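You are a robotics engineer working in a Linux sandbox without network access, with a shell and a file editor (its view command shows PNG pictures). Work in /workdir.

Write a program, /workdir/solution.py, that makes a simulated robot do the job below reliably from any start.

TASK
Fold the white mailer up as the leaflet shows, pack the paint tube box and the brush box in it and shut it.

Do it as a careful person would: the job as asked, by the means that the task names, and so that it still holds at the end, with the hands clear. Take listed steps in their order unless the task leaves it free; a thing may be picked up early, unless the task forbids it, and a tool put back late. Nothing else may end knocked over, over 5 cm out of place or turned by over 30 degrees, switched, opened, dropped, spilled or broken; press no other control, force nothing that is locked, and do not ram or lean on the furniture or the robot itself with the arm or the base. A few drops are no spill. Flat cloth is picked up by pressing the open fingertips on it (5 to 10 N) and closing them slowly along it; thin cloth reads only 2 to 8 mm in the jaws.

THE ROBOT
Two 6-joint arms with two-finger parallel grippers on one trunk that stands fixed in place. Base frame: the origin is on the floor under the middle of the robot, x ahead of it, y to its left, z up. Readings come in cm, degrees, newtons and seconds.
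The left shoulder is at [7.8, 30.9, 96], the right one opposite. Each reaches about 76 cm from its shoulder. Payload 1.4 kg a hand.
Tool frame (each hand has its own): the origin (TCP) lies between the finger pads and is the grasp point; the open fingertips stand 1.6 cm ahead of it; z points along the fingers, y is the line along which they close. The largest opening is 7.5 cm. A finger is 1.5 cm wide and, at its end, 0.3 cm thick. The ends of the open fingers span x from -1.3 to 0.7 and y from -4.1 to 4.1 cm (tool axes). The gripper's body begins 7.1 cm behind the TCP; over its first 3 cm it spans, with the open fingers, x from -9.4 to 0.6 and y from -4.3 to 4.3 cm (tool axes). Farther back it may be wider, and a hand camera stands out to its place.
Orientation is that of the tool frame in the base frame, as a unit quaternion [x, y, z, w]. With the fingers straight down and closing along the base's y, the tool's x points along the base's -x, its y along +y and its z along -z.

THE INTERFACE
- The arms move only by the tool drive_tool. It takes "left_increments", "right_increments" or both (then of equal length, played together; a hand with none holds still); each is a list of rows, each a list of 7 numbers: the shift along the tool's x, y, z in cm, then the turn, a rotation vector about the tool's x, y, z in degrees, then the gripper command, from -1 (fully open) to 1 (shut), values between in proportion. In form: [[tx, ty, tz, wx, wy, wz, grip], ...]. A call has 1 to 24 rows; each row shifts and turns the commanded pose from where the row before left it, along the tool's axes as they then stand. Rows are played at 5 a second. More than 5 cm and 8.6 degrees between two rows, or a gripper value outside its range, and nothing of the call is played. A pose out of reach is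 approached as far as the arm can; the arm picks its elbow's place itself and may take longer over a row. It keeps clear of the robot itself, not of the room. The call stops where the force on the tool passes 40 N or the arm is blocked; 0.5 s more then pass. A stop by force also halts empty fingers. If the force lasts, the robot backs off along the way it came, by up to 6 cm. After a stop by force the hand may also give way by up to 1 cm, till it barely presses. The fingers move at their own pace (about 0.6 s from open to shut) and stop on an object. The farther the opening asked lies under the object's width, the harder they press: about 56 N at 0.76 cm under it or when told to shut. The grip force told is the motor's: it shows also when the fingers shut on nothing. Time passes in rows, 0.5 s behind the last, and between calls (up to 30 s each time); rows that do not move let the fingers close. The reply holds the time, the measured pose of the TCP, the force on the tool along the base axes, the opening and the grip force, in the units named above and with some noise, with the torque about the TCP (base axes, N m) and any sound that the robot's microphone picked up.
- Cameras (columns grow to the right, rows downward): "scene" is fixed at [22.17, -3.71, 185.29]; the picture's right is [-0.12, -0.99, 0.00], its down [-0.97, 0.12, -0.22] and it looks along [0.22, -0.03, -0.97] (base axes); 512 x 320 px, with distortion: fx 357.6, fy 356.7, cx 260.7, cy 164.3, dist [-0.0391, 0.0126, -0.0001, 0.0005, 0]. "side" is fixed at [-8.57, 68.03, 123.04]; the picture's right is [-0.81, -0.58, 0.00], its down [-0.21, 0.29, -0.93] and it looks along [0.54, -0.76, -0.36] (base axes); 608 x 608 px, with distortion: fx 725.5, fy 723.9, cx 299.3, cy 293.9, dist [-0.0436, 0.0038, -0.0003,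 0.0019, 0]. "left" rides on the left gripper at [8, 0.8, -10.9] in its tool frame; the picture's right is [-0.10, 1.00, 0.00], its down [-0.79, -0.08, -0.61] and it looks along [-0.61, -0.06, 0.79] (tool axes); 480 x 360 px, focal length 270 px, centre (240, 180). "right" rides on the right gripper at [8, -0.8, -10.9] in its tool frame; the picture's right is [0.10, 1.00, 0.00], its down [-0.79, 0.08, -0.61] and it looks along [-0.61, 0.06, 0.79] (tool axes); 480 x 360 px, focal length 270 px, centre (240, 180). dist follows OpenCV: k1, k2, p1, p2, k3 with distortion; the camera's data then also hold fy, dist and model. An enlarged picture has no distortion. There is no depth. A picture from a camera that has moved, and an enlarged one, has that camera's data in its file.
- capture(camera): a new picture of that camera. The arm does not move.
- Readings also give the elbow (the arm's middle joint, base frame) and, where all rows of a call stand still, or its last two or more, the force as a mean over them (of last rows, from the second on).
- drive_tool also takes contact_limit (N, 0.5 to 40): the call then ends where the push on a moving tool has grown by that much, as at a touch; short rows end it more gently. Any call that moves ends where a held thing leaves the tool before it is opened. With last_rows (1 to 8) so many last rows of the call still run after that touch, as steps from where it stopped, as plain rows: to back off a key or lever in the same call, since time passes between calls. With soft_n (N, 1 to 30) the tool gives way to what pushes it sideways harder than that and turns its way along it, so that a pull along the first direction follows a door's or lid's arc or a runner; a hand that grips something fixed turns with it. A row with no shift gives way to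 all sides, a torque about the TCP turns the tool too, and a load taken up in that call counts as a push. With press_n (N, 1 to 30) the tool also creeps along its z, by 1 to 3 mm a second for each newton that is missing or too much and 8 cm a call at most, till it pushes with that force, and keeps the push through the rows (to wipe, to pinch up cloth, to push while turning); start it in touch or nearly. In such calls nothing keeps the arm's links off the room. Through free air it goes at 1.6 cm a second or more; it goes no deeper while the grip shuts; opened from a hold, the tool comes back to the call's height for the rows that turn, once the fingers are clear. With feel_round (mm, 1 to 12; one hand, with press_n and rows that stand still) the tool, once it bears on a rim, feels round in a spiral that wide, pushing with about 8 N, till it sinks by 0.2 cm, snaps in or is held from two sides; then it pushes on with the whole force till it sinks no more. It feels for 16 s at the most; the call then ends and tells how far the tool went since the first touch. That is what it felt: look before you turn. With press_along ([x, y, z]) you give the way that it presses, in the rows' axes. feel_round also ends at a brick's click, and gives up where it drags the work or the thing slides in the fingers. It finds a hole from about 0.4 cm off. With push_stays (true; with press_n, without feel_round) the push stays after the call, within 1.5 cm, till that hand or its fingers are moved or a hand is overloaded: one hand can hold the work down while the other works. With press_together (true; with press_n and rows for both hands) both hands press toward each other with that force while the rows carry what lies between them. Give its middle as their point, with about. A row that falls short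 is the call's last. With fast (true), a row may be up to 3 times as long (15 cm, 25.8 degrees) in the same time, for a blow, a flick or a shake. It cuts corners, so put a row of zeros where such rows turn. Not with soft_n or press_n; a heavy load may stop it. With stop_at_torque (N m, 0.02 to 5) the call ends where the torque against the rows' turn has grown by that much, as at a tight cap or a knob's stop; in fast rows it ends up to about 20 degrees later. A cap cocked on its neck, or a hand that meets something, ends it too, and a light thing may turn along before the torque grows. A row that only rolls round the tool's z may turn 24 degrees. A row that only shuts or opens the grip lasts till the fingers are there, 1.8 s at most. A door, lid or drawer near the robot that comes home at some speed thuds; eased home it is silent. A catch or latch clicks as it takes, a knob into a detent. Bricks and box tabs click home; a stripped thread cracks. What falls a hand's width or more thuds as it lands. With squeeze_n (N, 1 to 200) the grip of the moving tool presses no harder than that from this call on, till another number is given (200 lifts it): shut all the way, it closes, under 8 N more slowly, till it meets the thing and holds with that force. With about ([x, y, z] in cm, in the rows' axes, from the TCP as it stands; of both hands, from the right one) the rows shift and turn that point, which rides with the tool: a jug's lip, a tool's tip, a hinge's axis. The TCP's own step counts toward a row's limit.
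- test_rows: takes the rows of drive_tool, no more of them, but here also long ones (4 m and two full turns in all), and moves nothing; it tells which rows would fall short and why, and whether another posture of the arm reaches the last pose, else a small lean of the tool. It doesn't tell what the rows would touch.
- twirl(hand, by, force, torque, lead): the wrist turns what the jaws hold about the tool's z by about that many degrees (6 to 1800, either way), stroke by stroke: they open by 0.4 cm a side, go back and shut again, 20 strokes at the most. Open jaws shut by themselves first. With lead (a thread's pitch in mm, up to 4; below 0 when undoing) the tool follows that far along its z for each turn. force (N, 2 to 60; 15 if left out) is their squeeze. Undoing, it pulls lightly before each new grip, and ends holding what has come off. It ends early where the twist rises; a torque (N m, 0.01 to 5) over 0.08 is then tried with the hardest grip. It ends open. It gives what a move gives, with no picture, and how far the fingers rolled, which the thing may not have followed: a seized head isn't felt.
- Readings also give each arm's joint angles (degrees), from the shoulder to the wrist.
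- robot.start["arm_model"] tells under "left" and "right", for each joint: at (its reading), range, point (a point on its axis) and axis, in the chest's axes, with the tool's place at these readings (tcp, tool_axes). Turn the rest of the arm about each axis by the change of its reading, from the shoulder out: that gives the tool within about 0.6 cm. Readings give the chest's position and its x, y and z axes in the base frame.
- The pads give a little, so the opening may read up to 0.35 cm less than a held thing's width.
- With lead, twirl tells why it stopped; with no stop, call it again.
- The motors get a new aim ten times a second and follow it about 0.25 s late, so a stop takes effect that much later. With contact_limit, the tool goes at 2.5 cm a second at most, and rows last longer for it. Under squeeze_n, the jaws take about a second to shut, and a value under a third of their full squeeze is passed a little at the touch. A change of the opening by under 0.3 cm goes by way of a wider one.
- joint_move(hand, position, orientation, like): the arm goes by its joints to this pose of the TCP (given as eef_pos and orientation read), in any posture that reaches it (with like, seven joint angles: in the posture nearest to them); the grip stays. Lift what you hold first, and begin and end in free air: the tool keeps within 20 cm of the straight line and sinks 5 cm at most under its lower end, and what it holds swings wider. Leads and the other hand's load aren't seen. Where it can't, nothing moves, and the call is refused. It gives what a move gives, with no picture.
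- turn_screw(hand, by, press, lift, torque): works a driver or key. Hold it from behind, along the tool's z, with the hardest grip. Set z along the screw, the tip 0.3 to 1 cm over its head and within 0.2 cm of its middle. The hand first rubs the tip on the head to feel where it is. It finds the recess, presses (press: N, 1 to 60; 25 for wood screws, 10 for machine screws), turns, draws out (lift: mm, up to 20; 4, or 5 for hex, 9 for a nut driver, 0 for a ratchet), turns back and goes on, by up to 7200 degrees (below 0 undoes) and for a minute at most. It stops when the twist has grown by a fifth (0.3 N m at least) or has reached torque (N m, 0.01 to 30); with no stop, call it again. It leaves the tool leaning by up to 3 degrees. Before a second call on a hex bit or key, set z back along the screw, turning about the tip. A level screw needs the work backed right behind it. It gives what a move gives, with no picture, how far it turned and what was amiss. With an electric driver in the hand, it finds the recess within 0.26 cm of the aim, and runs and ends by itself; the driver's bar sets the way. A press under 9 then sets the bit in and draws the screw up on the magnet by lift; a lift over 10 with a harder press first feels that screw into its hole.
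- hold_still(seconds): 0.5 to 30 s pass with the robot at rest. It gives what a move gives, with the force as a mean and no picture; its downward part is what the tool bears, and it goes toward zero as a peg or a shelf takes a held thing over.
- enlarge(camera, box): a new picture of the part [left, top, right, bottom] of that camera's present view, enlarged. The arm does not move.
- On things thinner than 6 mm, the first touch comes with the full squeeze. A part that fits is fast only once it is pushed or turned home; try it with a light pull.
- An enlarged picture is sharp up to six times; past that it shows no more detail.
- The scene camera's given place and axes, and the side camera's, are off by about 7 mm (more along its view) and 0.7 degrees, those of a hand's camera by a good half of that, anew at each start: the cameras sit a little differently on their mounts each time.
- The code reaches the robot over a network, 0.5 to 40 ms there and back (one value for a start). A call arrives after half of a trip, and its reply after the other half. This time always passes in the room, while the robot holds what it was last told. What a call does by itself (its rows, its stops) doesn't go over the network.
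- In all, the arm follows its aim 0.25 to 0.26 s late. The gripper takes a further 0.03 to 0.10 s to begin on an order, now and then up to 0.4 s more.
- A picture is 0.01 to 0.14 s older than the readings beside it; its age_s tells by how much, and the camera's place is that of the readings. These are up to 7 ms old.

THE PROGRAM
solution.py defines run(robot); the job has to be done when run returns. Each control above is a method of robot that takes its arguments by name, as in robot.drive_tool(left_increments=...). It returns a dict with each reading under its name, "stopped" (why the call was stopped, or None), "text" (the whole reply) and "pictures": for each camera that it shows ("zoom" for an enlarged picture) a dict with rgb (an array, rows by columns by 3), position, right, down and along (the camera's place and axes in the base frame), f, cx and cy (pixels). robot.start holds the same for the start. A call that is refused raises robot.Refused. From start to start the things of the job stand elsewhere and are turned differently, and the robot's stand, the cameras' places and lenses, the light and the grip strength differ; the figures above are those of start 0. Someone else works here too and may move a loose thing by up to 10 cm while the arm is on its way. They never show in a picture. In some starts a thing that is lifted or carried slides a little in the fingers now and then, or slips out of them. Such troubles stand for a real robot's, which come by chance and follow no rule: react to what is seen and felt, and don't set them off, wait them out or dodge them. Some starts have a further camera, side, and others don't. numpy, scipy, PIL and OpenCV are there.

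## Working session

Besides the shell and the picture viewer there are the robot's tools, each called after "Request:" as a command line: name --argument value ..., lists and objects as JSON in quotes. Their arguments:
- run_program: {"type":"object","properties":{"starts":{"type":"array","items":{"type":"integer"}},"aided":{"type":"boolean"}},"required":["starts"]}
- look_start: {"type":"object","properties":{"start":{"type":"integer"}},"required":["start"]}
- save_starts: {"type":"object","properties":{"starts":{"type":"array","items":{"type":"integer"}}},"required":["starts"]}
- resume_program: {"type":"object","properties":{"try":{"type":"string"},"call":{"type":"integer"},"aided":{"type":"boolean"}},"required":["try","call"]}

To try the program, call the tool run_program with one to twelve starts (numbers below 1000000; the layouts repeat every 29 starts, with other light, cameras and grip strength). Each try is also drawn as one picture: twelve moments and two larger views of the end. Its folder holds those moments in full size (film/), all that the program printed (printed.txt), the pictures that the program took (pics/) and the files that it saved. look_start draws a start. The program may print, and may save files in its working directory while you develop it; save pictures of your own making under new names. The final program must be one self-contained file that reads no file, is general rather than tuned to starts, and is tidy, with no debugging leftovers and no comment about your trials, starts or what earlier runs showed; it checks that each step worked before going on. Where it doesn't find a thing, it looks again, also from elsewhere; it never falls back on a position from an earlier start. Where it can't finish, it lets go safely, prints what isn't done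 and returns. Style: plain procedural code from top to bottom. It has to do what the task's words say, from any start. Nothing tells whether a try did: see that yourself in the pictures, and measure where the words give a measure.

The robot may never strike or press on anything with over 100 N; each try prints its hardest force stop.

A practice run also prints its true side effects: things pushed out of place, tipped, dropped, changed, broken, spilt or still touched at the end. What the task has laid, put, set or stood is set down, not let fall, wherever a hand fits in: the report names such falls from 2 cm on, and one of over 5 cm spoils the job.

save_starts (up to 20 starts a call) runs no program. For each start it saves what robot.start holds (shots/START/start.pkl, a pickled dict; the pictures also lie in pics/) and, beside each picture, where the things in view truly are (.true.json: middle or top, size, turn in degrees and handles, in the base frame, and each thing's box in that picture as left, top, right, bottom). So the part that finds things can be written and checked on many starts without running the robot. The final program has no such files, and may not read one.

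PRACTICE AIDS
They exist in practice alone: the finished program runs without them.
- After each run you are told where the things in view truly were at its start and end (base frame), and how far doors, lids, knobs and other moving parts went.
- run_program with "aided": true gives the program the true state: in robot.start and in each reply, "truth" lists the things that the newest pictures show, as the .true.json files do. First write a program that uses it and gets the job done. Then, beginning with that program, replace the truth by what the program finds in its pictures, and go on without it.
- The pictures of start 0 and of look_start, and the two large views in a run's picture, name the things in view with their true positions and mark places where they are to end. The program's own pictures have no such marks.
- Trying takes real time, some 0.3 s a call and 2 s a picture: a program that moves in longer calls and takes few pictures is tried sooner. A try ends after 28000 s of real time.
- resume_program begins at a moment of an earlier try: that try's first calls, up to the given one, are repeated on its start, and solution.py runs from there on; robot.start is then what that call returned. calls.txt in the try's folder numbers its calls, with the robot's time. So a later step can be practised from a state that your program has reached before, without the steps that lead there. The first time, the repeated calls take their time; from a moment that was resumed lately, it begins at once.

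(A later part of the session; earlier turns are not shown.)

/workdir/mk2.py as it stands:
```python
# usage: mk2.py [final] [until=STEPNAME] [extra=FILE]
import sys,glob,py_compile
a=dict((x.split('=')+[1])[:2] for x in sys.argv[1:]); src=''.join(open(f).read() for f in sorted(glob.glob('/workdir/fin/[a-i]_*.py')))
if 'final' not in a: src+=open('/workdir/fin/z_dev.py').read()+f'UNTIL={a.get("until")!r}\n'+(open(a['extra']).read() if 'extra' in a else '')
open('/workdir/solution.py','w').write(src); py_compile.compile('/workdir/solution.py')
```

```bash
cd /workdir; cat fin/f_items.py; sed -n 215,340p fin/g_walls.py
```

```text
# ---------------------------------------------------------------- handling the two items
# Each hand has its own item; S['items'][hand] is its place, the azimuth of its length, and whether it stands.

def item_size(hand):
    """An item's length, width across the jaws and height, as it stands or lies."""
    length, width, thickness = ITEMS[hand]['size']
    return (length, thickness, width) if S['items'][hand][2] else (length, width, thickness)


def grasp_height(hand):
    return max(item_size(hand)[2] - 2.2, .55)


def over_item(hand, place, azimuth, tilt, gap, rise=0):
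    return np.array([*place, TABLE + grasp_height(hand) + rise]), pointing(azimuth, tilt, azimuth + 180), gap, ZERO


def holds_item(hand):
    return abs(jaws(hand) - item_size(hand)[1]) < .4


def sight_item(hand, tilt=None):
    """Hover behind an item till the hand's camera finds it where expected. Returns the hand's tilt."""
    for _ in range(5):
        place, azimuth, _ = S['items'][hand]
        tilts = [tilt] if tilt else range(18, 46, 3)
        lean = max(tilts, key=lambda a: min(2, *(room(hand, over_item(hand, place, azimuth, a, 0, z)) for z in (0, 8))))
        behind = place - 4 * np.array([cos(azimuth), sin(azimuth)])
        go({hand: over_item(hand, behind, azimuth, lean, OPEN, 7)}, step=3.5, turn=8, hold=1, squeeze_n=200)
        realign(hand)
        seen = item_in(seated(capture(hand)), hand)
        S['items'][hand] = seen or search_item(hand)
        if seen and np.linalg.norm(seen[0] - place) < 2.5 and abs(seen[1] - azimuth) < 20:
            return lean
    raise RuntimeError(f'the {ITEMS[hand]["name"]} is not where it is looked for')


def carry_item(hand, way, tilt=None):
    """Pick an item up and take it along way(tilt); fetch it anew if it is missed or slips out."""
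    for _ in range(5):
        lean = sight_item(hand, tilt)
        place, azimuth, _ = S['items'][hand]
        go({hand: [over_item(hand, place, azimuth, lean, item_size(hand)[1] + 3, z) for z in (3.5, 0)]}, rows=3)
        go({hand: jaws_to(SHUT)}, rows=5, squeeze_n=25)
        go({hand: over_item(hand, place, azimuth, lean, SHUT, 3.5)})
        if holds_item(hand):
            go({hand: way(lean)}, step=3, turn=8)
        if holds_item(hand):
            S['carrier'] = hand
            return lean
        tip, R = now(hand)
        go({hand: (np.array([*tip[:2], max(tip[2], 85)]), R, OPEN, ZERO)}, squeeze_n=200)
        S['items'][hand] = search_item(hand)
    raise RuntimeError(f'the {ITEMS[hand]["name"]} does not stay in the hand')


def set_aside(hand, tilt):
    """Set the carried item down at its place beside the work."""
    spot, gap = S['spots'][hand], item_size(hand)[1] + 2.8
    go({hand: [over_item(hand, spot, 0, tilt, SHUT, z) for z in (.6, 0)]}, rows=3)
    go({hand: jaws_to(gap)}, rows=3, squeeze_n=200)
    go({hand: over_item(hand, spot, 0, tilt, gap, 8)})
    S['items'][hand], S['carrier'] = (spot, 0, S['items'][hand][2]), None


def clear_table():
    """Move both items out of the way of the folding."""
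    x = np.clip(S['home'][0] + 14, 50, 54)
    S['spots'] = {LEFT: np.array([x, max(S['home'][1] + 34, 35)]), RIGHT: np.array([x, -36])}
    for hand, spot in S['spots'].items():
        S['items'][hand] = item_in(seated(S['overview']), hand) or search_item(hand)
        for _ in range(3):
            set_aside(hand, carry_item(hand, lambda tilt: over_item(hand, spot, 0, tilt, SHUT, 3.5)))
            sight_item(hand)
            if np.linalg.norm(S['items'][hand][0] - spot) < 6:
                break
        else:
            raise RuntimeError(f'the {ITEMS[hand]["name"]} is in the way')



def retake_lid():
    """Let the upright lid go and take it anew where it belongs."""
    s, holder, _ = roles()
    for _ in range(3):
        loose = (*now(holder), 3.5, ZERO)
        go({holder: (None, None, None, ZERO)}, rows=2)
        if jaws(holder) > .1:
            go({holder: loose}, rows=3)
        else:
            go({holder: [backed_off(loose, 7, SHUT), backed_off(loose, 7, 6)]})
        S['holder'] = None
        measure('back', 'lid')
        wall = S['angles']['back']
        S['grip'] = np.array([4.4, 1.5 * s, 11.2]), pose_in_box(under_lid(s, 90, 11.2, 1.5, 0, 55))[1]
        goal = lid_at(wall, np.clip(wall + S['angles']['lid'], 70, 105))
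        go({holder: (*goal[:2], None, ZERO)}, rows=3)
        go({holder: [backed_off(goal, 0, 1.5), goal]}, rows=2, hold=1)
        if jaws(holder) > .1:
            S['holder'] = holder
            return
    raise RuntimeError('the lid cannot be held')


def hold_slid():
    holder = roles()[1]
    return jaws(holder) < .1 or abs(now(holder)[0][2] - S[holder]['aim'][0][2]) > .8


def set_station(s, least):
    """Plan the mailer to stand on the holding hand's side, where the working hand has room."""
    set_box(max(np.clip(S['home'][0] + 8, least, 42), S['home'][0] - 5.5), 9 * s, 10 * s)


def crease_back():
    """Fold the back wall far over, so that it stays upright, and take the mailer to its working place."""
    s, holder, worker = roles()
    go({holder: lid_at(90, 90, [-2, 0, -7])}, rows=3)
    go({worker: [floor_pin(s, 1), target([-3, -12 * s, 8]),
                 target([-2, -20 * s, 14], pointing(90 * s, 40, -90 * s), OPEN)]})
    for wall, lid in ((110, 105), (130, 120), (150, 128), (168, 130)):
        force = (3 + (wall - 110) * .06) * wall_swing(BACK, wall) - (6 - (wall - 110) * .08) * wall_up(BACK, wall)
        go({holder: lid_at(wall, lid, force)}, rows=5)
    go({holder: (None, None, None, S[holder]['force'] - 2.5 * UP)}, rows=3)
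    wait(30)
    go({holder: [lid_at(130, 110), lid_at(95, 92)]}, rows=3)
    expect({'back': 85, 'lid': 0})
    for _ in range(3):
        go({holder: lid_at(90, 90, rise=1.5)})
        set_station(s, 38.5)
        station = S['box'][0]
        go({holder: [lid_at(90, 90, rise=1.5), lid_at(88, 88)],
            worker: target([-2, -18 * s, 11], pointing(90 * s, 42, -90 * s))})
        retake_lid()
        if np.linalg.norm(S['box'][0] - station) < 3 and S['angles']['back'] > 70:
            return
    raise RuntimeError('the back wall does not stay up')


# ---------------------------------------------------------------- front wall

def at_front(s, angle, gap, inside=0, height=3):
    return target(on_wall(FRONT, height, angle, 3 * s, -inside), flat_on([0, s, 0], wall_up(FRONT, angle), 42),
                  gap, ZERO)


def take_front():
    """Lift the mailer so that the front wall hangs free, pinch it and bend it upright once."""
    s, holder, worker = roles()
    for _ in range(4):
        wall = np.clip(S['angles']['back'] - 5, 70, 84)
        wide = at_front(-s, 45, 6, 1.5)
        go({holder: [lid_at(88, 88), lid_at(wall, wall - 6, rise=3.3)],
            worker: [shifted(wide, 0, -14 * s, 8), shifted(wide, 0, -12 * s, .5)]})
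        go({worker: wide}, step=1.3)
        go({holder: [lid_at(wall, wall - 6, rise=z) for z in (2, 1, 0)] + [hold_down(newtons=3)],
            worker: [at_front(-s, 45, 5, 1), at_front(-s, 45, 3.5, .4), at_front(-s, 45, 1.5),
                     shut(at_front(-s, 45, .3))]}, rows=3, hold=3)
        if jaws(worker) > .1 and not hold_slid():
            go({holder: hold_down(), worker: [shut(at_front(-s, a, .3)) for a in (55, 65, 75, 85, 95, 100)]})
            go({worker: [shut(at_front(-s, 75, .3)), at_front(-s, 65, 3), at_front(-s, 65, 3, 0, 8)]}, rows=3)
            expect({'front': 41, 'back': 82})
            measure('front', 'back')
            return
        loose = at_front(-s, 45, 4)
        go({worker: [loose, shifted(loose, -1, -12 * s, 1), shifted(loose, 0, -14 * s, 8)]})
        retake_lid()
    raise RuntimeError('the front wall cannot be taken')


def behind_front(s, angle, push=0):
    """Shut fingers against the outside of the front wall."""
    if angle < 78:
        tip = on_wall(FRONT, 4.87, angle, 3 * s, .5) - 1.1 * wall_up(FRONT, 78)
    else:
        tip = on_wall(FRONT, 3.9, angle, 3 * s, .4)
    return target(tip, flat_on([0, s, 0], wall_up(FRONT, 78), 32), SHUT, push * wall_swing(FRONT, max(angle - 8, 85)))


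def crease_front():
    """Push the front wall far over, so that it stays upright."""
    s, holder, worker = roles()
    for _ in range(3):
        low, aim, push = S['angles']['front'], 90, 4
        go({holder: hold_down(), worker: [shifted(behind_front(-s, low), -1.2, 0, z) for z in (4, 0)]})
        go({worker: [behind_front(-s, a, 3) for a in np.linspace(low, 90, 4)]}, rows=2)
        for _ in range(12):
            u, _, w = tip_of(worker)
            angle = atan(w - HALF, -4.4 - u) % 360 + 6
            push = np.clip(push + .1 * (aim - angle), 2, 12)
            if angle > 143 or push > 9.5:
                break
            aim = min(angle + 15, 154)
            go({worker: behind_front(-s, aim, push)}, rows=2)
        wait(10)
        go({worker: [behind_front(-s, 130, 3), behind_front(-s, 100, 1), behind_front(-s, 70),
                     shifted(behind_front(-s, 70), 0, -3 * s, 5)]}, rows=3)
        expect({'front': 86, 'back': 88, 'left front ear': -10, 'right front ear': -10})
        measure('front', 'back', guesses=[{'front': a} for a in (86, 65, 45)])
        if S['angles']['front'] > 72:
            return
    raise RuntimeError('the front wall does not stay up')
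```

```bash
cd /workdir; python3 mk2.py
```

```text
(no output)
```

Request:
run_program --starts '[60,58,59,61,62,63,64,65,70,74,75,89]' --aided true

```text
start 60: the program ran to its end; ended at 335 s after 203 calls; force stops 1, the hardest at 40 N; side effects: none; picture: runs/070_start60/film.png
truly, at the start (base frame, cm): white mailer middle [48.6, 7.9, 74.1], turned -111.0 degrees; paint tube box middle [59.6, -8.8, 76.0], turned -159.0 degrees; white mailer inside top [48.9, 7.8, 74.3], turned -111.0 degrees; brush box middle [48.8, 35.7, 75.5], turned -42.0 degrees; white mailer right inner wall middle [42.8, -7.3, 74.1], turned to -0.0 degrees (shut 90.0, open 0.0); white mailer left front ear middle [45.8, 19.5, 74.1], turned to -0.0 degrees (shut 90.0, open 0.0); white mailer right wall top middle [43.8, -4.8, 74.1], turned to -0.0 degrees (shut 90.0, open 0.0)
truly, at the end (base frame, cm): white mailer middle [45.9, 10.7, 74.1], turned -76.0 degrees; paint tube box middle [54.6, -35.6, 76.0], turned -179.0 degrees; white mailer inside top [46.3, 10.7, 74.3], turned -76.0 degrees; brush box middle [55.4, 41.2, 75.5], turned 1.0 degrees; white mailer right lid wing middle [52.8, 3.1, 83.3], turned to -0.8 degrees (shut 90.0, open 0.0); white mailer left wall top middle [44.0, 18.5, 79.1], turned to 81.5 degrees (shut 90.0, open 0.0); white mailer left front ear middle [41.1, 17.7, 76.7], turned to 89.2 degrees (shut 90.0, open 0.0); white mailer left lid wing middle [48.5, 20.5, 83.3], turned to 1.3 degrees (shut 90.0, open 0.0); white mailer left inner wall middle [44.1, 18.1, 76.8], turned to 97.5 degrees (shut 90.0, open 0.0); white mailer left outer wall middle [43.9, 18.8, 76.6], turned to 89.4 degrees (shut 90.0, open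 0.0); white mailer right inner wall middle [49.8, -5.2, 74.4], turned to 5.7 degrees (shut 90.0, open 0.0); white mailer tuck flap middle [50.9, 11.9, 89.6], turned to -0.2 degrees (shut 90.0, open 0.0); white mailer right back ear middle [52.9, 2.3, 76.4], turned to -9.0 degrees (shut 90.0, open 0.0); white mailer left back ear middle [46.6, 19.1, 76.5], turned to 89.3 degrees (shut 90.0, open 0.0); white mailer front wall middle [41.2, 9.5, 76.5], turned to 79.2 degrees (shut 90.0, open 0.0); white mailer lid middle [50.6, 11.8, 83.3], turned to 0.3 degrees (shut 90.0, open 0.0)
truly, parts that move: white mailer right inner wall turns from 90 (shut) to 0 (open) degrees: -0 at the start, -0 to 20.1 on the way, 5.7 at the end; white mailer left front ear turns from 90 (shut) to 0 (open) degrees: -0 at the start, -3 to 172 on the way, 89.2 at the end; white mailer right wall top turns from 90 (shut) to 0 (open) degrees: -0 at the start, -0 to 14.6 on the way, 0.6 at the end; white mailer front wall turns from 90 (shut) to 0 (open) degrees: 0 at the start, 0 to 136.9 on the way, 79.2 at the end; white mailer right front ear turns from 90 (shut) to 0 (open) degrees: -0 at the start, -1.1 to 172 on the way, 91.4 at the end; white mailer left outer wall turns from 90 (shut) to 0 (open) degrees: -0 at the start, -0 to 90.6 on the way, 89.4 at the end; white mailer left wall top turns from 90 (shut) to 0 (open) degrees: -0 at the start, -0 to 84.3 on the way, 81.5 at the end; white mailer right outer wall turns from 90 (shut) to 0 (open) degrees: -0 at the start, -6.2 to 8.8 on the way, 0.1 at the end
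43 scoop:25 TEXT ['stopped in row 8 (right hand): the force on the tool passed its limit a
174 fold_flap:20 TEXT ['stopped in row 15 (right hand): the arm was blocked; the commanded
175 fold_flap:20 TEXT ['stopped in row 8 (right hand): the arm was blocked; the commanded 
182 FLAP MISSED fold_ear:9
197 FLAP MISSED fold_ear:9
Stopped: the right hand cannot reach its place. Not done: fold the other two ears, roll the other side wall, pack the two boxes, fold the wings, fold the tuck flap, shut the lid

start 58: the program ran to its end; ended at 518 s after 331 calls; force stops 0; side effects: none; picture: runs/070_start58/film.png
truly, at the start (base frame, cm): white mailer middle [41.1, -4.9, 74.1], turned -91.0 degrees; paint tube box middle [55.9, -25.3, 76.0], turned -133.0 degrees; white mailer inside top [41.5, -4.9, 74.3], turned -91.0 degrees; brush box middle [56.6, 11.4, 75.5], turned -61.0 degrees; white mailer left front ear middle [34.5, 5.1, 74.1], turned to -0.0 degrees (shut 90.0, open 0.0); white mailer left wall top middle [41.2, 8.7, 74.1], turned to -0.0 degrees (shut 90.0, open 0.0); white mailer left inner wall middle [41.3, 11.4, 74.1], turned to -0.0 degrees (shut 90.0, open 0.0); white mailer left outer wall middle [41.2, 5.9, 74.1], turned to -0.0 degrees (shut 90.0, open 0.0); white mailer front wall middle [34.3, -4.8, 74.1], turned to 0.0 degrees (shut 90.0, open 0.0); white mailer left back ear middle [47.9, 4.9, 74.1], turned to 0.0 degrees (shut 90.0, open 0.0); white mailer right front ear middle [34.3, -14.6, 74.1], turned to -0.0 degrees (shut 90.0, open 0.0); white mailer back wall middle [47.9, -5.0, 74.1], turned to -0.0 degrees (shut 90.0, open 0.0); white mailer left lid wing middle [54.8, 3.9, 74.1], turned to 0.0 degrees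 (shut 90.0, open 0.0); white mailer right outer wall middle [40.9, -15.7, 74.1], turned to -0.0 degrees (shut 90.0, open 0.0); white mailer right wall top middle [40.9, -18.5, 74.1], turned to -0.0 degrees (shut 90.0, open 0.0); white mailer lid middle [54.6, -5.0, 74.1], turned to -0.0 degrees (shut 90.0, open 0.0)
truly, at the end (base frame, cm): white mailer middle [41.2, 6.0, 74.1], turned -95.0 degrees; paint tube box middle [39.6, 5.7, 76.3], turned -95.0 degrees; white mailer inside top [41.6, 5.9, 74.3], turned -95.0 degrees; brush box middle [43.3, 5.5, 75.8], turned -96.0 degrees; white mailer left wall top middle [41.9, 13.9, 79.1], turned to 81.4 degrees (shut 90.0, open 0.0); white mailer right wall top middle [40.6, -2.0, 79.1], turned to 79.8 degrees (shut 90.0, open 0.0); white mailer left outer wall middle [41.9, 14.3, 76.6], turned to 89.5 degrees (shut 90.0, open 0.0); white mailer right outer wall middle [40.5, -2.4, 76.6], turned to 89.5 degrees (shut 90.0, open 0.0); white mailer left inner wall middle [41.9, 13.6, 76.8], turned to 97.6 degrees (shut 90.0, open 0.0); white mailer right inner wall middle [40.6, -1.7, 76.8], turned to 99.3 degrees (shut 90.0, open 0.0); white mailer left back ear middle [44.4, 13.7, 76.4], turned to 89.3 degrees (shut 90.0, open 0.0); white mailer left lid wing middle [41.9, 13.0, 77.1], turned to 93.7 degrees (shut 90.0, open 0.0); white mailer right lid wing middle [40.8, -1.2, 77.1], turned to 92.4 degrees (shut 90.0, open 0.0); white mailer left front ear middle [39.3, 14.2, 76.5], turned to 89.4 degrees (shut 90.0, open 0.0); white mailer right back ear middle [43.0, -2.2, 76.4], turned to 89.3 degrees (shut 90.0, open 0.0); white mailer lid middle [41.3, 5.9, 78.8], turned to 91.9 degrees (shut 90.0, open 0.0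)
truly, parts that move: white mailer left front ear turns from 90 (shut) to 0 (open) degrees: -0 at the start, -9.3 to 172 on the way, 89.4 at the end; white mailer left wall top turns from 90 (shut) to 0 (open) degrees: -0 at the start, -0 to 92.7 on the way, 81.4 at the end; white mailer left inner wall turns from 90 (shut) to 0 (open) degrees: -0 at the start, -0 to 113.2 on the way, 97.6 at the end; white mailer left outer wall turns from 90 (shut) to 0 (open) degrees: -0 at the start, -0.4 to 90.6 on the way, 89.5 at the end; white mailer front wall turns from 90 (shut) to 0 (open) degrees: 0 at the start, 0 to 141 on the way, 89 at the end; white mailer left back ear turns from 90 (shut) to 0 (open) degrees: 0 at the start, -1.1 to 172 on the way, 89.3 at the end; white mailer right front ear turns from 90 (shut) to 0 (open) degrees: -0 at the start, -0.9 to 172 on the way, 89.3 at the end; white mailer back wall turns from 90 (shut) to 0 (open) degrees: -0 at the start, -0 to 141.7 on the way, 91.3 at the end
The mailer is folded, packed and shut.

start 59: the program ran to its end; ended at 524 s after 335 calls; force stops 0; side effects: none; picture: runs/070_start59/film.png
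truly, at the start (base frame, cm): white mailer middle [46.3, 4.8, 74.1], turned -89.0 degrees; paint tube box middle [60.0, -15.5, 76.0], turned -118.0 degrees; white mailer inside top [46.7, 4.8, 74.3], turned -89.0 degrees; brush box middle [59.7, 21.8, 75.5], turned -52.0 degrees; white mailer left inner wall middle [46.1, 21.1, 74.1], turned to -0.0 degrees (shut 90.0, open 0.0); white mailer left wall top middle [46.2, 18.4, 74.1], turned to -0.0 degrees (shut 90.0, open 0.0); white mailer left front ear middle [39.5, 14.5, 74.1], turned to -0.0 degrees (shut 90.0, open 0.0)
truly, at the end (base frame, cm): white mailer middle [43.1, 4.6, 74.1], turned -91.0 degrees; paint tube box middle [41.5, 4.4, 76.3], turned -94.0 degrees; white mailer inside top [43.5, 4.6, 74.3], turned -91.0 degrees; brush box middle [44.7, 4.3, 74.9], turned -94.0 degrees; white mailer right lid wing middle [42.8, -2.5, 80.3], turned to 92.6 degrees (shut 90.0, open 0.0); white mailer right wall top middle [42.9, -3.4, 79.1], turned to 83.3 degrees (shut 90.0, open 0.0); white mailer left lid wing middle [43.1, 11.8, 80.3], turned to 93.1 degrees (shut 90.0, open 0.0); white mailer left wall top middle [43.2, 12.7, 79.1], turned to 82.9 degrees (shut 90.0, open 0.0); white mailer right outer wall middle [42.9, -3.7, 76.6], turned to 89.5 degrees (shut 90.0, open 0.0); white mailer right inner wall middle [42.9, -3.0, 76.8], turned to 95.8 degrees (shut 90.0, open 0.0); white mailer right front ear middle [40.4, -3.3, 76.4], turned to 89.3 degrees (shut 90.0, open 0.0); white mailer left outer wall middle [43.2, 13.0, 76.6], turned to 89.5 degrees (shut 90.0, open 0.0); white mailer right back ear middle [45.4, -3.4, 76.4], turned to 89.3 degrees (shut 90.0, open 0.0); white mailer left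 inner wall middle [43.2, 12.3, 76.8], turned to 96.2 degrees (shut 90.0, open 0.0); white mailer left back ear middle [45.7, 12.6, 76.4], turned to 89.4 degrees (shut 90.0, open 0.0); white mailer left front ear middle [40.8, 12.7, 76.4], turned to 89.4 degrees (shut 90.0, open 0.0)
truly, parts that move: white mailer left inner wall turns from 90 (shut) to 0 (open) degrees: -0 at the start, -0 to 110.2 on the way, 96.2 at the end; white mailer left wall top turns from 90 (shut) to 0 (open) degrees: -0 at the start, -0 to 96.3 on the way, 82.9 at the end; white mailer left front ear turns from 90 (shut) to 0 (open) degrees: -0 at the start, -0.9 to 172 on the way, 89.4 at the end; white mailer left outer wall turns from 90 (shut) to 0 (open) degrees: -0 at the start, -2.7 to 90.6 on the way, 89.5 at the end; white mailer right front ear turns from 90 (shut) to 0 (open) degrees: -0 at the start, -12.9 to 172 on the way, 89.3 at the end; white mailer front wall turns from 90 (shut) to 0 (open) degrees: 0 at the start, 0 to 142.7 on the way, 91.6 at the end; white mailer right inner wall turns from 90 (shut) to 0 (open) degrees: 0 at the start, 0 to 113 on the way, 95.8 at the end; white mailer right wall top turns from 90 (shut) to 0 (open) degrees: -0 at the start, -0 to 95.2 on the way, 83.3 at the end
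The mailer is folded, packed and shut.

start 61: the program ran to its end; ended at 535 s after 336 calls; force stops 0; side effects: none; picture: runs/070_start61/film.png
truly, at the start (base frame, cm): white mailer middle [46.5, 9.5, 74.1], turned -102.0 degrees; paint tube box middle [61.1, -14.5, 76.0], turned -175.0 degrees; white mailer inside top [46.9, 9.4, 74.3], turned -102.0 degrees; brush box middle [62.3, 25.2, 75.5], turned -14.0 degrees; white mailer left front ear middle [42.0, 20.5, 74.1], turned to -0.0 degrees (shut 90.0, open 0.0)
truly, at the end (base frame, cm): white mailer middle [40.0, 5.3, 74.1], turned -98.0 degrees; paint tube box middle [38.3, 5.5, 76.3], turned -99.0 degrees; white mailer inside top [40.4, 5.2, 74.3], turned -98.0 degrees; brush box middle [41.7, 5.2, 75.8], turned -98.0 degrees; white mailer right wall top middle [38.9, -2.7, 79.1], turned to 80.4 degrees (shut 90.0, open 0.0); white mailer left wall top middle [41.0, 13.2, 79.1], turned to 84.6 degrees (shut 90.0, open 0.0); white mailer right outer wall middle [38.8, -3.0, 76.6], turned to 89.5 degrees (shut 90.0, open 0.0); white mailer right inner wall middle [38.9, -2.3, 76.8], turned to 98.7 degrees (shut 90.0, open 0.0); white mailer left outer wall middle [41.1, 13.6, 76.6], turned to 89.4 degrees (shut 90.0, open 0.0); white mailer right front ear middle [36.3, -2.3, 76.5], turned to 89.3 degrees (shut 90.0, open 0.0); white mailer right lid wing middle [39.1, -1.8, 77.1], turned to 93.2 degrees (shut 90.0, open 0.0); white mailer right back ear middle [41.4, -3.0, 76.4], turned to 89.3 degrees (shut 90.0, open 0.0); white mailer left inner wall middle [41.0, 12.9, 76.7], turned to 94.5 degrees (shut 90.0, open 0.0); white mailer left back ear middle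 [43.5, 12.9, 76.4], turned to 89.5 degrees (shut 90.0, open 0.0); white mailer left lid wing middle [41.0, 12.3, 77.1], turned to 93.6 degrees (shut 90.0, open 0.0); white mailer left front ear middle [38.5, 13.6, 76.5], turned to 89.5 degrees (shut 90.0, open 0.0)
truly, parts that move: white mailer left front ear turns from 90 (shut) to 0 (open) degrees: -0 at the start, -21 to 172 on the way, 89.5 at the end; white mailer front wall turns from 90 (shut) to 0 (open) degrees: 0 at the start, 0 to 145.8 on the way, 89.1 at the end; white mailer left outer wall turns from 90 (shut) to 0 (open) degrees: -0 at the start, -0 to 90.7 on the way, 89.4 at the end; white mailer right inner wall turns from 90 (shut) to 0 (open) degrees: 0 at the start, 0 to 109.2 on the way, 98.7 at the end; white mailer left wall top turns from 90 (shut) to 0 (open) degrees: -0 at the start, -0 to 92.7 on the way, 84.6 at the end; white mailer left inner wall turns from 90 (shut) to 0 (open) degrees: -0 at the start, -0 to 115.1 on the way, 94.5 at the end; white mailer right front ear turns from 90 (shut) to 0 (open) degrees: -0 at the start, -8.1 to 172.1 on the way, 89.3 at the end; white mailer right wall top turns from 90 (shut) to 0 (open) degrees: -0 at the start, -0 to 87.5 on the way, 80.4 at the end
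The mailer is folded, packed and shut.

start 62: the program ran to its end; ended at 545 s after 360 calls; force stops 0; side effects: none; picture: runs/070_start62/film.png
truly, at the start (base frame, cm): white mailer middle [32.0, 8.4, 74.1], turned -80.0 degrees; paint tube box middle [50.8, -8.7, 76.0], turned -134.0 degrees; white mailer inside top [32.4, 8.5, 74.3], turned -80.0 degrees; brush box middle [40.5, 28.4, 75.5], turned -17.0 degrees; white mailer left outer wall middle [30.1, 19.1, 74.1], turned to -0.0 degrees (shut 90.0, open 0.0); white mailer left wall top middle [29.6, 21.8, 74.1], turned to -0.0 degrees (shut 90.0, open 0.0); white mailer left front ear middle [23.7, 17.0, 74.1], turned to -0.0 degrees (shut 90.0, open 0.0); white mailer left inner wall middle [29.1, 24.5, 74.1], turned to -0.0 degrees (shut 90.0, open 0.0); white mailer left back ear middle [36.8, 19.3, 74.1], turned to 0.0 degrees (shut 90.0, open 0.0); white mailer front wall middle [25.2, 7.3, 74.1], turned to 0.0 degrees (shut 90.0, open 0.0); white mailer back wall middle [38.7, 9.6, 74.1], turned to -0.0 degrees (shut 90.0, open 0.0); white mailer left lid wing middle [43.8, 19.6, 74.1], turned to 0.0 degrees (shut 90.0, open 0.0); white mailer lid middle [45.3, 10.8, 74.1], turned to -0.0 degrees (shut 90.0, open 0.0); white mailer right front ear middle [27.1, -2.4, 74.1], turned to -0.0 degrees (shut 90.0, open 0.0); white mailer right outer wall middle [33.8, -2.2, 74.1], turned to -0.0 degrees (shut 90.0, open 0.0); white mailer right back ear middle [40.3, -0.1, 74.1], turned to 0.0 degrees (shut 90.0, open 0.0)
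truly, at the end (base frame, cm): white mailer middle [41.4, 8.2, 74.1], turned -121.0 degrees; paint tube box middle [39.7, 9.4, 74.9], turned -124.0 degrees; white mailer inside top [41.7, 8.0, 74.3], turned -121.0 degrees; brush box middle [42.6, 6.8, 74.9], turned -125.0 degrees; white mailer tuck flap middle [41.3, 8.2, 87.5], turned to 65.0 degrees (shut 90.0, open 0.0); white mailer left lid wing middle [46.3, 13.5, 82.7], turned to 93.3 degrees (shut 90.0, open 0.0); white mailer right lid wing middle [38.9, 1.3, 82.7], turned to 92.9 degrees (shut 90.0, open 0.0); white mailer lid middle [44.0, 6.6, 83.1], turned to 15.1 degrees (shut 90.0, open 0.0); white mailer left wall top middle [45.5, 15.0, 79.1], turned to 86.2 degrees (shut 90.0, open 0.0); white mailer right wall top middle [37.2, 1.4, 79.1], turned to 79.7 degrees (shut 90.0, open 0.0); white mailer right front ear middle [34.8, 2.8, 76.6], turned to 89.3 degrees (shut 90.0, open 0.0); white mailer left front ear middle [43.2, 16.5, 76.6], turned to 89.4 degrees (shut 90.0, open 0.0); white mailer left inner wall middle [45.3, 14.7, 76.7], turned to 92.9 degrees (shut 90.0, open 0.0); white mailer right outer wall middle [37.0, 1.1, 76.6], turned to 89.5 degrees (shut 90.0, open 0.0); white mailer right inner wall middle [37.4, 1.7, 76.8], turned to 99.4 degrees (shut 90.0, open 0.0); white mailer left outer wall middle [45.7, 15.3, 76.6], turned to 89.4 degrees (shut 90.0, open 0.0)
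truly, parts that move: white mailer left outer wall turns from 90 (shut) to 0 (open) degrees: -0 at the start, -0 to 90.5 on the way, 89.4 at the end; white mailer left wall top turns from 90 (shut) to 0 (open) degrees: -0 at the start, -0 to 92.7 on the way, 86.2 at the end; white mailer left front ear turns from 90 (shut) to 0 (open) degrees: -0 at the start, -11.7 to 172 on the way, 89.4 at the end; white mailer left inner wall turns from 90 (shut) to 0 (open) degrees: -0 at the start, -0 to 113.8 on the way, 92.9 at the end; white mailer left back ear turns from 90 (shut) to 0 (open) degrees: 0 at the start, -11.5 to 172 on the way, 89.3 at the end; white mailer front wall turns from 90 (shut) to 0 (open) degrees: 0 at the start, 0 to 142.1 on the way, 85.2 at the end; white mailer back wall turns from 90 (shut) to 0 (open) degrees: -0 at the start, -0 to 141.7 on the way, 90.9 at the end; white mailer left lid wing turns from 90 (shut) to 0 (open) degrees: 0 at the start, -0.6 to 172 on the way, 93.3 at the end
131 FLAP MISSED fold_ear:9
Stopped: the mailer is not to be seen as it should be. Not done: shut the lid

start 63: the program ran to its end; ended at 546 s after 341 calls; force stops 0; side effects: none; picture: runs/070_start63/film.png
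truly, at the start (base frame, cm): white mailer middle [37.4, 7.3, 74.1], turned -88.0 degrees; paint tube box middle [51.8, -10.6, 76.0], turned -152.0 degrees; white mailer inside top [37.8, 7.3, 74.3], turned -88.0 degrees; brush box middle [51.3, 28.3, 75.5], turned -32.0 degrees; white mailer left inner wall middle [36.8, 23.5, 74.1], turned to -0.0 degrees (shut 90.0, open 0.0); white mailer left wall top middle [36.9, 20.8, 74.1], turned to -0.0 degrees (shut 90.0, open 0.0); white mailer right inner wall middle [38.0, -9.0, 74.1], turned to 0.0 degrees (shut 90.0, open 0.0); white mailer left front ear middle [30.3, 16.9, 74.1], turned to -0.0 degrees (shut 90.0, open 0.0); white mailer left outer wall middle [37.0, 18.1, 74.1], turned to -0.0 degrees (shut 90.0, open 0.0)
truly, at the end (base frame, cm): white mailer middle [40.4, 6.2, 74.1], turned -89.0 degrees; paint tube box middle [38.5, 6.3, 76.3], turned -90.0 degrees; white mailer inside top [40.8, 6.3, 74.3], turned -89.0 degrees; brush box middle [41.9, 6.3, 75.8], turned -91.0 degrees; white mailer right wall top middle [40.6, -1.8, 79.1], turned to 82.2 degrees (shut 90.0, open 0.0); white mailer left wall top middle [40.2, 14.3, 79.1], turned to 79.6 degrees (shut 90.0, open 0.0); white mailer right outer wall middle [40.6, -2.1, 76.6], turned to 89.5 degrees (shut 90.0, open 0.0); white mailer left outer wall middle [40.2, 14.6, 76.6], turned to 89.5 degrees (shut 90.0, open 0.0); white mailer right front ear middle [38.0, -1.8, 76.5], turned to 89.3 degrees (shut 90.0, open 0.0); white mailer right inner wall middle [40.6, -1.4, 76.8], turned to 96.9 degrees (shut 90.0, open 0.0); white mailer right lid wing middle [40.7, -0.9, 77.1], turned to 93.0 degrees (shut 90.0, open 0.0); white mailer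 left back ear middle [42.7, 14.3, 76.4], turned to 89.3 degrees (shut 90.0, open 0.0); white mailer left inner wall middle [40.2, 13.9, 76.8], turned to 99.5 degrees (shut 90.0, open 0.0); white mailer right back ear middle [43.1, -1.7, 76.4], turned to 89.3 degrees (shut 90.0, open 0.0); white mailer left lid wing middle [40.3, 13.3, 77.1], turned to 95.1 degrees (shut 90.0, open 0.0); white mailer left front ear middle [37.6, 14.2, 76.5], turned to 89.3 degrees (shut 90.0, open 0.0)
truly, parts that move: white mailer left inner wall turns from 90 (shut) to 0 (open) degrees: -0 at the start, -0 to 111.3 on the way, 99.5 at the end; white mailer left wall top turns from 90 (shut) to 0 (open) degrees: -0 at the start, -0 to 90.6 on the way, 79.6 at the end; white mailer right inner wall turns from 90 (shut) to 0 (open) degrees: 0 at the start, 0 to 114.1 on the way, 96.9 at the end; white mailer left front ear turns from 90 (shut) to 0 (open) degrees: -0 at the start, -0.9 to 172 on the way, 89.3 at the end; white mailer left outer wall turns from 90 (shut) to 0 (open) degrees: -0 at the start, -2.9 to 91 on the way, 89.5 at the end; white mailer front wall turns from 90 (shut) to 0 (open) degrees: 0 at the start, 0 to 139 on the way, 88.9 at the end; white mailer left back ear turns from 90 (shut) to 0 (open) degrees: 0 at the start, -10.5 to 172 on the way, 89.3 at the end; white mailer right wall top turns from 90 (shut) to 0 (open) degrees: -0 at the start, -0 to 90.3 on the way, 82.2 at the end
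The mailer is folded, packed and shut.

start 64: the program ran to its end; ended at 560 s after 358 calls; force stops 0; side effects: none; picture: runs/070_start64/film.png
truly, at the start (base frame, cm): white mailer middle [45.8, -4.6, 74.1], turned -67.0 degrees; paint tube box middle [63.4, -13.4, 76.0], turned -169.0 degrees; white mailer inside top [46.1, -4.4, 74.3], turned -67.0 degrees; brush box middle [42.8, 20.2, 75.5], turned -27.0 degrees; white mailer front wall middle [39.5, -7.3, 74.1], turned to 0.0 degrees (shut 90.0, open 0.0); white mailer right front ear middle [43.5, -16.3, 74.1], turned to -0.0 degrees (shut 90.0, open 0.0); white mailer left front ear middle [35.7, 1.8, 74.1], turned to -0.0 degrees (shut 90.0, open 0.0); white mailer right outer wall middle [50.0, -14.5, 74.1], turned to -0.0 degrees (shut 90.0, open 0.0); white mailer right wall top middle [51.1, -17.0, 74.1], turned to -0.0 degrees (shut 90.0, open 0.0); white mailer right inner wall middle [52.2, -19.5, 74.1], turned to 0.0 degrees (shut 90.0, open 0.0); white mailer left outer wall middle [41.5, 5.4, 74.1], turned to -0.0 degrees (shut 90.0, open 0.0); white mailer left wall top middle [40.4, 7.9, 74.1], turned to -0.0 degrees (shut 90.0, open 0.0); white mailer right back ear middle [55.8, -11.0, 74.1], turned to 0.0 degrees (shut 90.0, open 0.0); white mailer back wall middle [52.1, -1.8, 74.1], turned to -0.0 degrees (shut 90.0, open 0.0); white mailer left inner wall middle [39.3, 10.4, 74.1], turned to -0.0 degrees (shut 90.0, open 0.0); measuring jug middle [67.0, 70.0, 98.2], turned 100.0 degrees
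truly, at the end (base frame, cm): white mailer middle [40.5, 5.5, 74.1], turned -91.0 degrees; paint tube box middle [39.7, 5.4, 74.9], turned -92.0 degrees; white mailer inside top [40.9, 5.5, 74.3], turned -91.0 degrees; brush box middle [42.5, 5.5, 75.8], turned -92.0 degrees; white mailer right wall top middle [40.4, -2.5, 79.1], turned to 79.9 degrees (shut 90.0, open 0.0); white mailer left wall top middle [40.6, 13.5, 79.1], turned to 81.6 degrees (shut 90.0, open 0.0); white mailer right outer wall middle [40.4, -2.8, 76.6], turned to 89.5 degrees (shut 90.0, open 0.0); white mailer right front ear middle [37.8, -2.4, 76.5], turned to 89.5 degrees (shut 90.0, open 0.0); white mailer right inner wall middle [40.4, -2.1, 76.8], turned to 99.1 degrees (shut 90.0, open 0.0); white mailer right lid wing middle [40.5, -1.6, 77.1], turned to 93.1 degrees (shut 90.0, open 0.0); white mailer right back ear middle [42.9, -2.5, 76.4], turned to 89.3 degrees (shut 90.0, open 0.0); white mailer left outer wall middle [40.6, 13.9, 76.6], turned to 89.5 degrees (shut 90.0, open 0.0); white mailer left back ear middle [43.1, 13.5, 76.4], turned to 89.5 degrees (shut 90.0, open 0.0); white mailer left inner wall middle [40.6, 13.2, 76.8], turned to 97.4 degrees (shut 90.0, open 0.0); white mailer left lid wing middle [40.7, 12.6, 77.1], turned to 93.0 degrees (shut 90.0, open 0.0); white mailer left front ear middle [38.0, 13.6, 76.5], turned to 89.8 degrees (shut 90.0, open 0.0)
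truly, parts that move: white mailer front wall turns from 90 (shut) to 0 (open) degrees: 0 at the start, 0 to 146.7 on the way, 89.4 at the end; white mailer right front ear turns from 90 (shut) to 0 (open) degrees: -0 at the start, -23.6 to 172 on the way, 89.5 at the end; white mailer left front ear turns from 90 (shut) to 0 (open) degrees: -0 at the start, -9.6 to 172 on the way, 89.8 at the end; white mailer right outer wall turns from 90 (shut) to 0 (open) degrees: -0 at the start, -0 to 90.9 on the way, 89.5 at the end; white mailer right wall top turns from 90 (shut) to 0 (open) degrees: -0 at the start, -0 to 94 on the way, 79.9 at the end; white mailer right inner wall turns from 90 (shut) to 0 (open) degrees: 0 at the start, 0 to 113.8 on the way, 99.1 at the end; white mailer left outer wall turns from 90 (shut) to 0 (open) degrees: -0 at the start, -0 to 90.8 on the way, 89.5 at the end; white mailer left wall top turns from 90 (shut) to 0 (open) degrees: -0 at the start, -0 to 82.9 on the way, 81.6 at the end
125 FLAP MISSED fold_ear:9
184 FLAP MISSED fold_ear:9
The mailer is folded, packed and shut.

start 65: the program ran to its end; ended at 552 s after 351 calls; force stops 0; side effects: none; picture: runs/070_start65/film.png
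truly, at the start (base frame, cm): white mailer middle [28.4, 5.0, 74.1], turned -108.0 degrees; paint tube box middle [43.0, -14.7, 76.0], turned -134.0 degrees; white mailer inside top [28.8, 4.9, 74.3], turned -108.0 degrees; brush box middle [42.1, 26.5, 75.5], turned -48.0 degrees; white mailer right back ear middle [31.7, -6.5, 74.1], turned to 0.0 degrees (shut 90.0, open 0.0); white mailer right lid wing middle [38.5, -7.7, 74.1], turned to 0.0 degrees (shut 90.0, open 0.0); white mailer right wall top middle [24.1, -7.9, 74.1], turned to -0.0 degrees (shut 90.0, open 0.0); white mailer right inner wall middle [23.3, -10.5, 74.1], turned to 0.0 degrees (shut 90.0, open 0.0); white mailer right outer wall middle [25.0, -5.3, 74.1], turned to -0.0 degrees (shut 90.0, open 0.0); white mailer back wall middle [34.9, 2.8, 74.1], turned to -0.0 degrees (shut 90.0, open 0.0); white mailer lid middle [41.3, 0.7, 74.1], turned to -0.0 degrees (shut 90.0, open 0.0); white mailer right front ear middle [19.0, -2.3, 74.1], turned to -0.0 degrees (shut 90.0, open 0.0); white mailer tuck flap middle [47.3, -1.3, 74.1], turned to -0.0 degrees (shut 90.0, open 0.0); white mailer front wall middle [21.9, 7.1, 74.1], turned to 0.0 degrees (shut 90.0, open 0.0); white mailer left lid wing middle [44.1, 9.2, 74.1], turned to 0.0 degrees (shut 90.0, open 0.0); white mailer left back ear middle [37.8, 12.2, 74.1], turned to 0.0 degrees (shut 90.0, open 0.0)
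truly, at the end (base frame, cm): white mailer middle [40.5, 6.4, 74.1], turned -95.0 degrees; paint tube box middle [39.4, 5.8, 76.3], turned -96.0 degrees; white mailer inside top [40.9, 6.4, 74.3], turned -95.0 degrees; brush box middle [42.3, 6.4, 75.8], turned -95.0 degrees; white mailer right wall top middle [39.9, -1.6, 79.1], turned to 82.8 degrees (shut 90.0, open 0.0); white mailer left wall top middle [41.2, 14.4, 79.0], turned to 91.9 degrees (shut 90.0, open 0.0); white mailer right outer wall middle [39.8, -1.9, 76.6], turned to 89.4 degrees (shut 90.0, open 0.0); white mailer right inner wall middle [39.9, -1.2, 76.8], turned to 96.3 degrees (shut 90.0, open 0.0); white mailer right lid wing middle [40.1, -0.7, 77.1], turned to 91.8 degrees (shut 90.0, open 0.0); white mailer left outer wall middle [41.3, 14.7, 76.6], turned to 89.4 degrees (shut 90.0, open 0.0); white mailer right back ear middle [42.3, -1.8, 76.4], turned to 89.3 degrees (shut 90.0, open 0.0); white mailer left back ear middle [43.7, 14.2, 76.4], turned to 89.3 degrees (shut 90.0, open 0.0); white mailer left inner wall middle [41.2, 14.0, 76.7], turned to 87.3 degrees (shut 90.0, open 0.0); white mailer left lid wing middle [41.3, 13.4, 77.1], turned to 93.8 degrees (shut 90.0, open 0.0); white mailer left front ear middle [38.7, 14.6, 76.5], turned to 89.4 degrees (shut 90.0, open 0.0); white mailer lid middle [40.6, 6.4, 78.8], turned to 92.3 degrees (shut 90.0, open 0.0)
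truly, parts that move: white mailer right back ear turns from 90 (shut) to 0 (open) degrees: 0 at the start, -1.1 to 172 on the way, 89.3 at the end; white mailer right lid wing turns from 90 (shut) to 0 (open) degrees: 0 at the start, -1.5 to 172 on the way, 91.8 at the end; white mailer right wall top turns from 90 (shut) to 0 (open) degrees: -0 at the start, -0 to 94.7 on the way, 82.8 at the end; white mailer right inner wall turns from 90 (shut) to 0 (open) degrees: 0 at the start, 0 to 113.6 on the way, 96.3 at the end; white mailer right outer wall turns from 90 (shut) to 0 (open) degrees: -0 at the start, -0 to 90.7 on the way, 89.4 at the end; white mailer back wall turns from 90 (shut) to 0 (open) degrees: -0 at the start, -0 to 141.9 on the way, 90.9 at the end; white mailer lid turns from 90 (shut) to 0 (open) degrees: -0 at the start, -30.3 to 92.3 on the way, 92.3 at the end; white mailer right front ear turns from 90 (shut) to 0 (open) degrees: -0 at the start, -15.6 to 172 on the way, 89.3 at the end
The mailer is folded, packed and shut.

start 70: the program ran to its end; ended at 565 s after 364 calls; force stops 0; side effects: none; picture: runs/070_start70/film.png
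truly, at the start (base frame, cm): white mailer middle [36.7, 13.3, 74.1], turned -117.0 degrees; paint tube box middle [50.5, -6.3, 76.0], turned -148.0 degrees; white mailer inside top [37.0, 13.1, 74.3], turned -117.0 degrees; brush box middle [52.7, 33.7, 75.5], turned -52.0 degrees; white mailer left front ear middle [35.2, 25.1, 74.1], turned to -0.0 degrees (shut 90.0, open 0.0); white mailer left inner wall middle [44.1, 27.8, 74.1], turned to -0.0 degrees (shut 90.0, open 0.0); white mailer left wall top middle [42.9, 25.4, 74.1], turned to -0.0 degrees (shut 90.0, open 0.0); white mailer left outer wall middle [41.6, 22.9, 74.1], turned to -0.0 degrees (shut 90.0, open 0.0); white mailer front wall middle [30.6, 16.4, 74.1], turned to 0.0 degrees (shut 90.0, open 0.0)
truly, at the end (base frame, cm): white mailer middle [39.7, 5.8, 74.1], turned -86.0 degrees; paint tube box middle [38.3, 6.0, 76.3], turned -87.0 degrees; white mailer inside top [40.1, 5.9, 74.3], turned -86.0 degrees; brush box middle [41.6, 6.2, 75.8], turned -88.0 degrees; white mailer right wall top middle [40.2, -2.2, 79.1], turned to 82.2 degrees (shut 90.0, open 0.0); white mailer left wall top middle [39.2, 13.8, 79.1], turned to 83.9 degrees (shut 90.0, open 0.0); white mailer right outer wall middle [40.2, -2.5, 76.6], turned to 89.5 degrees (shut 90.0, open 0.0); white mailer left outer wall middle [39.1, 14.2, 76.6], turned to 89.4 degrees (shut 90.0, open 0.0); white mailer right front ear middle [37.6, -2.3, 76.5], turned to 89.3 degrees (shut 90.0, open 0.0); white mailer right inner wall middle [40.1, -1.8, 76.8], turned to 96.8 degrees (shut 90.0, open 0.0); white mailer left back ear middle [41.7, 14.0, 76.4], turned to 89.3 degrees (shut 90.0, open 0.0); white mailer right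 lid wing middle [40.3, -1.2, 77.1], turned to 93.3 degrees (shut 90.0, open 0.0); white mailer left inner wall middle [39.2, 13.5, 76.7], turned to 95.2 degrees (shut 90.0, open 0.0); white mailer left lid wing middle [39.4, 12.9, 77.1], turned to 92.9 degrees (shut 90.0, open 0.0); white mailer right back ear middle [42.7, -2.0, 76.4], turned to 89.3 degrees (shut 90.0, open 0.0); white mailer left front ear middle [36.6, 13.7, 76.5], turned to 89.3 degrees (shut 90.0, open 0.0)
truly, parts that move: white mailer left front ear turns from 90 (shut) to 0 (open) degrees: -0 at the start, -3.4 to 172 on the way, 89.3 at the end; white mailer left inner wall turns from 90 (shut) to 0 (open) degrees: -0 at the start, -0 to 110.3 on the way, 95.2 at the end; white mailer left wall top turns from 90 (shut) to 0 (open) degrees: -0 at the start, -0.1 to 95.2 on the way, 83.9 at the end; white mailer left outer wall turns from 90 (shut) to 0 (open) degrees: -0 at the start, -2 to 90.8 on the way, 89.4 at the end; white mailer front wall turns from 90 (shut) to 0 (open) degrees: 0 at the start, 0 to 143.8 on the way, 89.1 at the end; white mailer right front ear turns from 90 (shut) to 0 (open) degrees: -0 at the start, -15.9 to 172 on the way, 89.3 at the end; white mailer right outer wall turns from 90 (shut) to 0 (open) degrees: -0 at the start, -0 to 90.6 on the way, 89.5 at the end; white mailer back wall turns from 90 (shut) to 0 (open) degrees: -0 at the start, -0 to 140.9 on the way, 91.2 at the end
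129 FLAP MISSED fold_ear:9
144 FLAP MISSED fold_ear:9
The mailer is folded, packed and shut.

start 74: the program ran to its end; ended at 38 s after 34 calls; force stops 0; side effects: none; picture: runs/070_start74/film.png
truly, at the start (base frame, cm): white mailer middle [46.7, 13.9, 74.1], turned -108.0 degrees; paint tube box middle [63.0, -9.7, 76.0], turned -144.0 degrees; white mailer inside top [47.1, 13.8, 74.3], turned -108.0 degrees; brush box middle [63.8, 34.2, 75.5], turned 6.0 degrees; white mailer left front ear middle [43.4, 25.3, 74.1], turned to -0.0 degrees (shut 90.0, open 0.0); white mailer left inner wall middle [51.8, 29.4, 74.1], turned to -0.0 degrees (shut 90.0, open 0.0)
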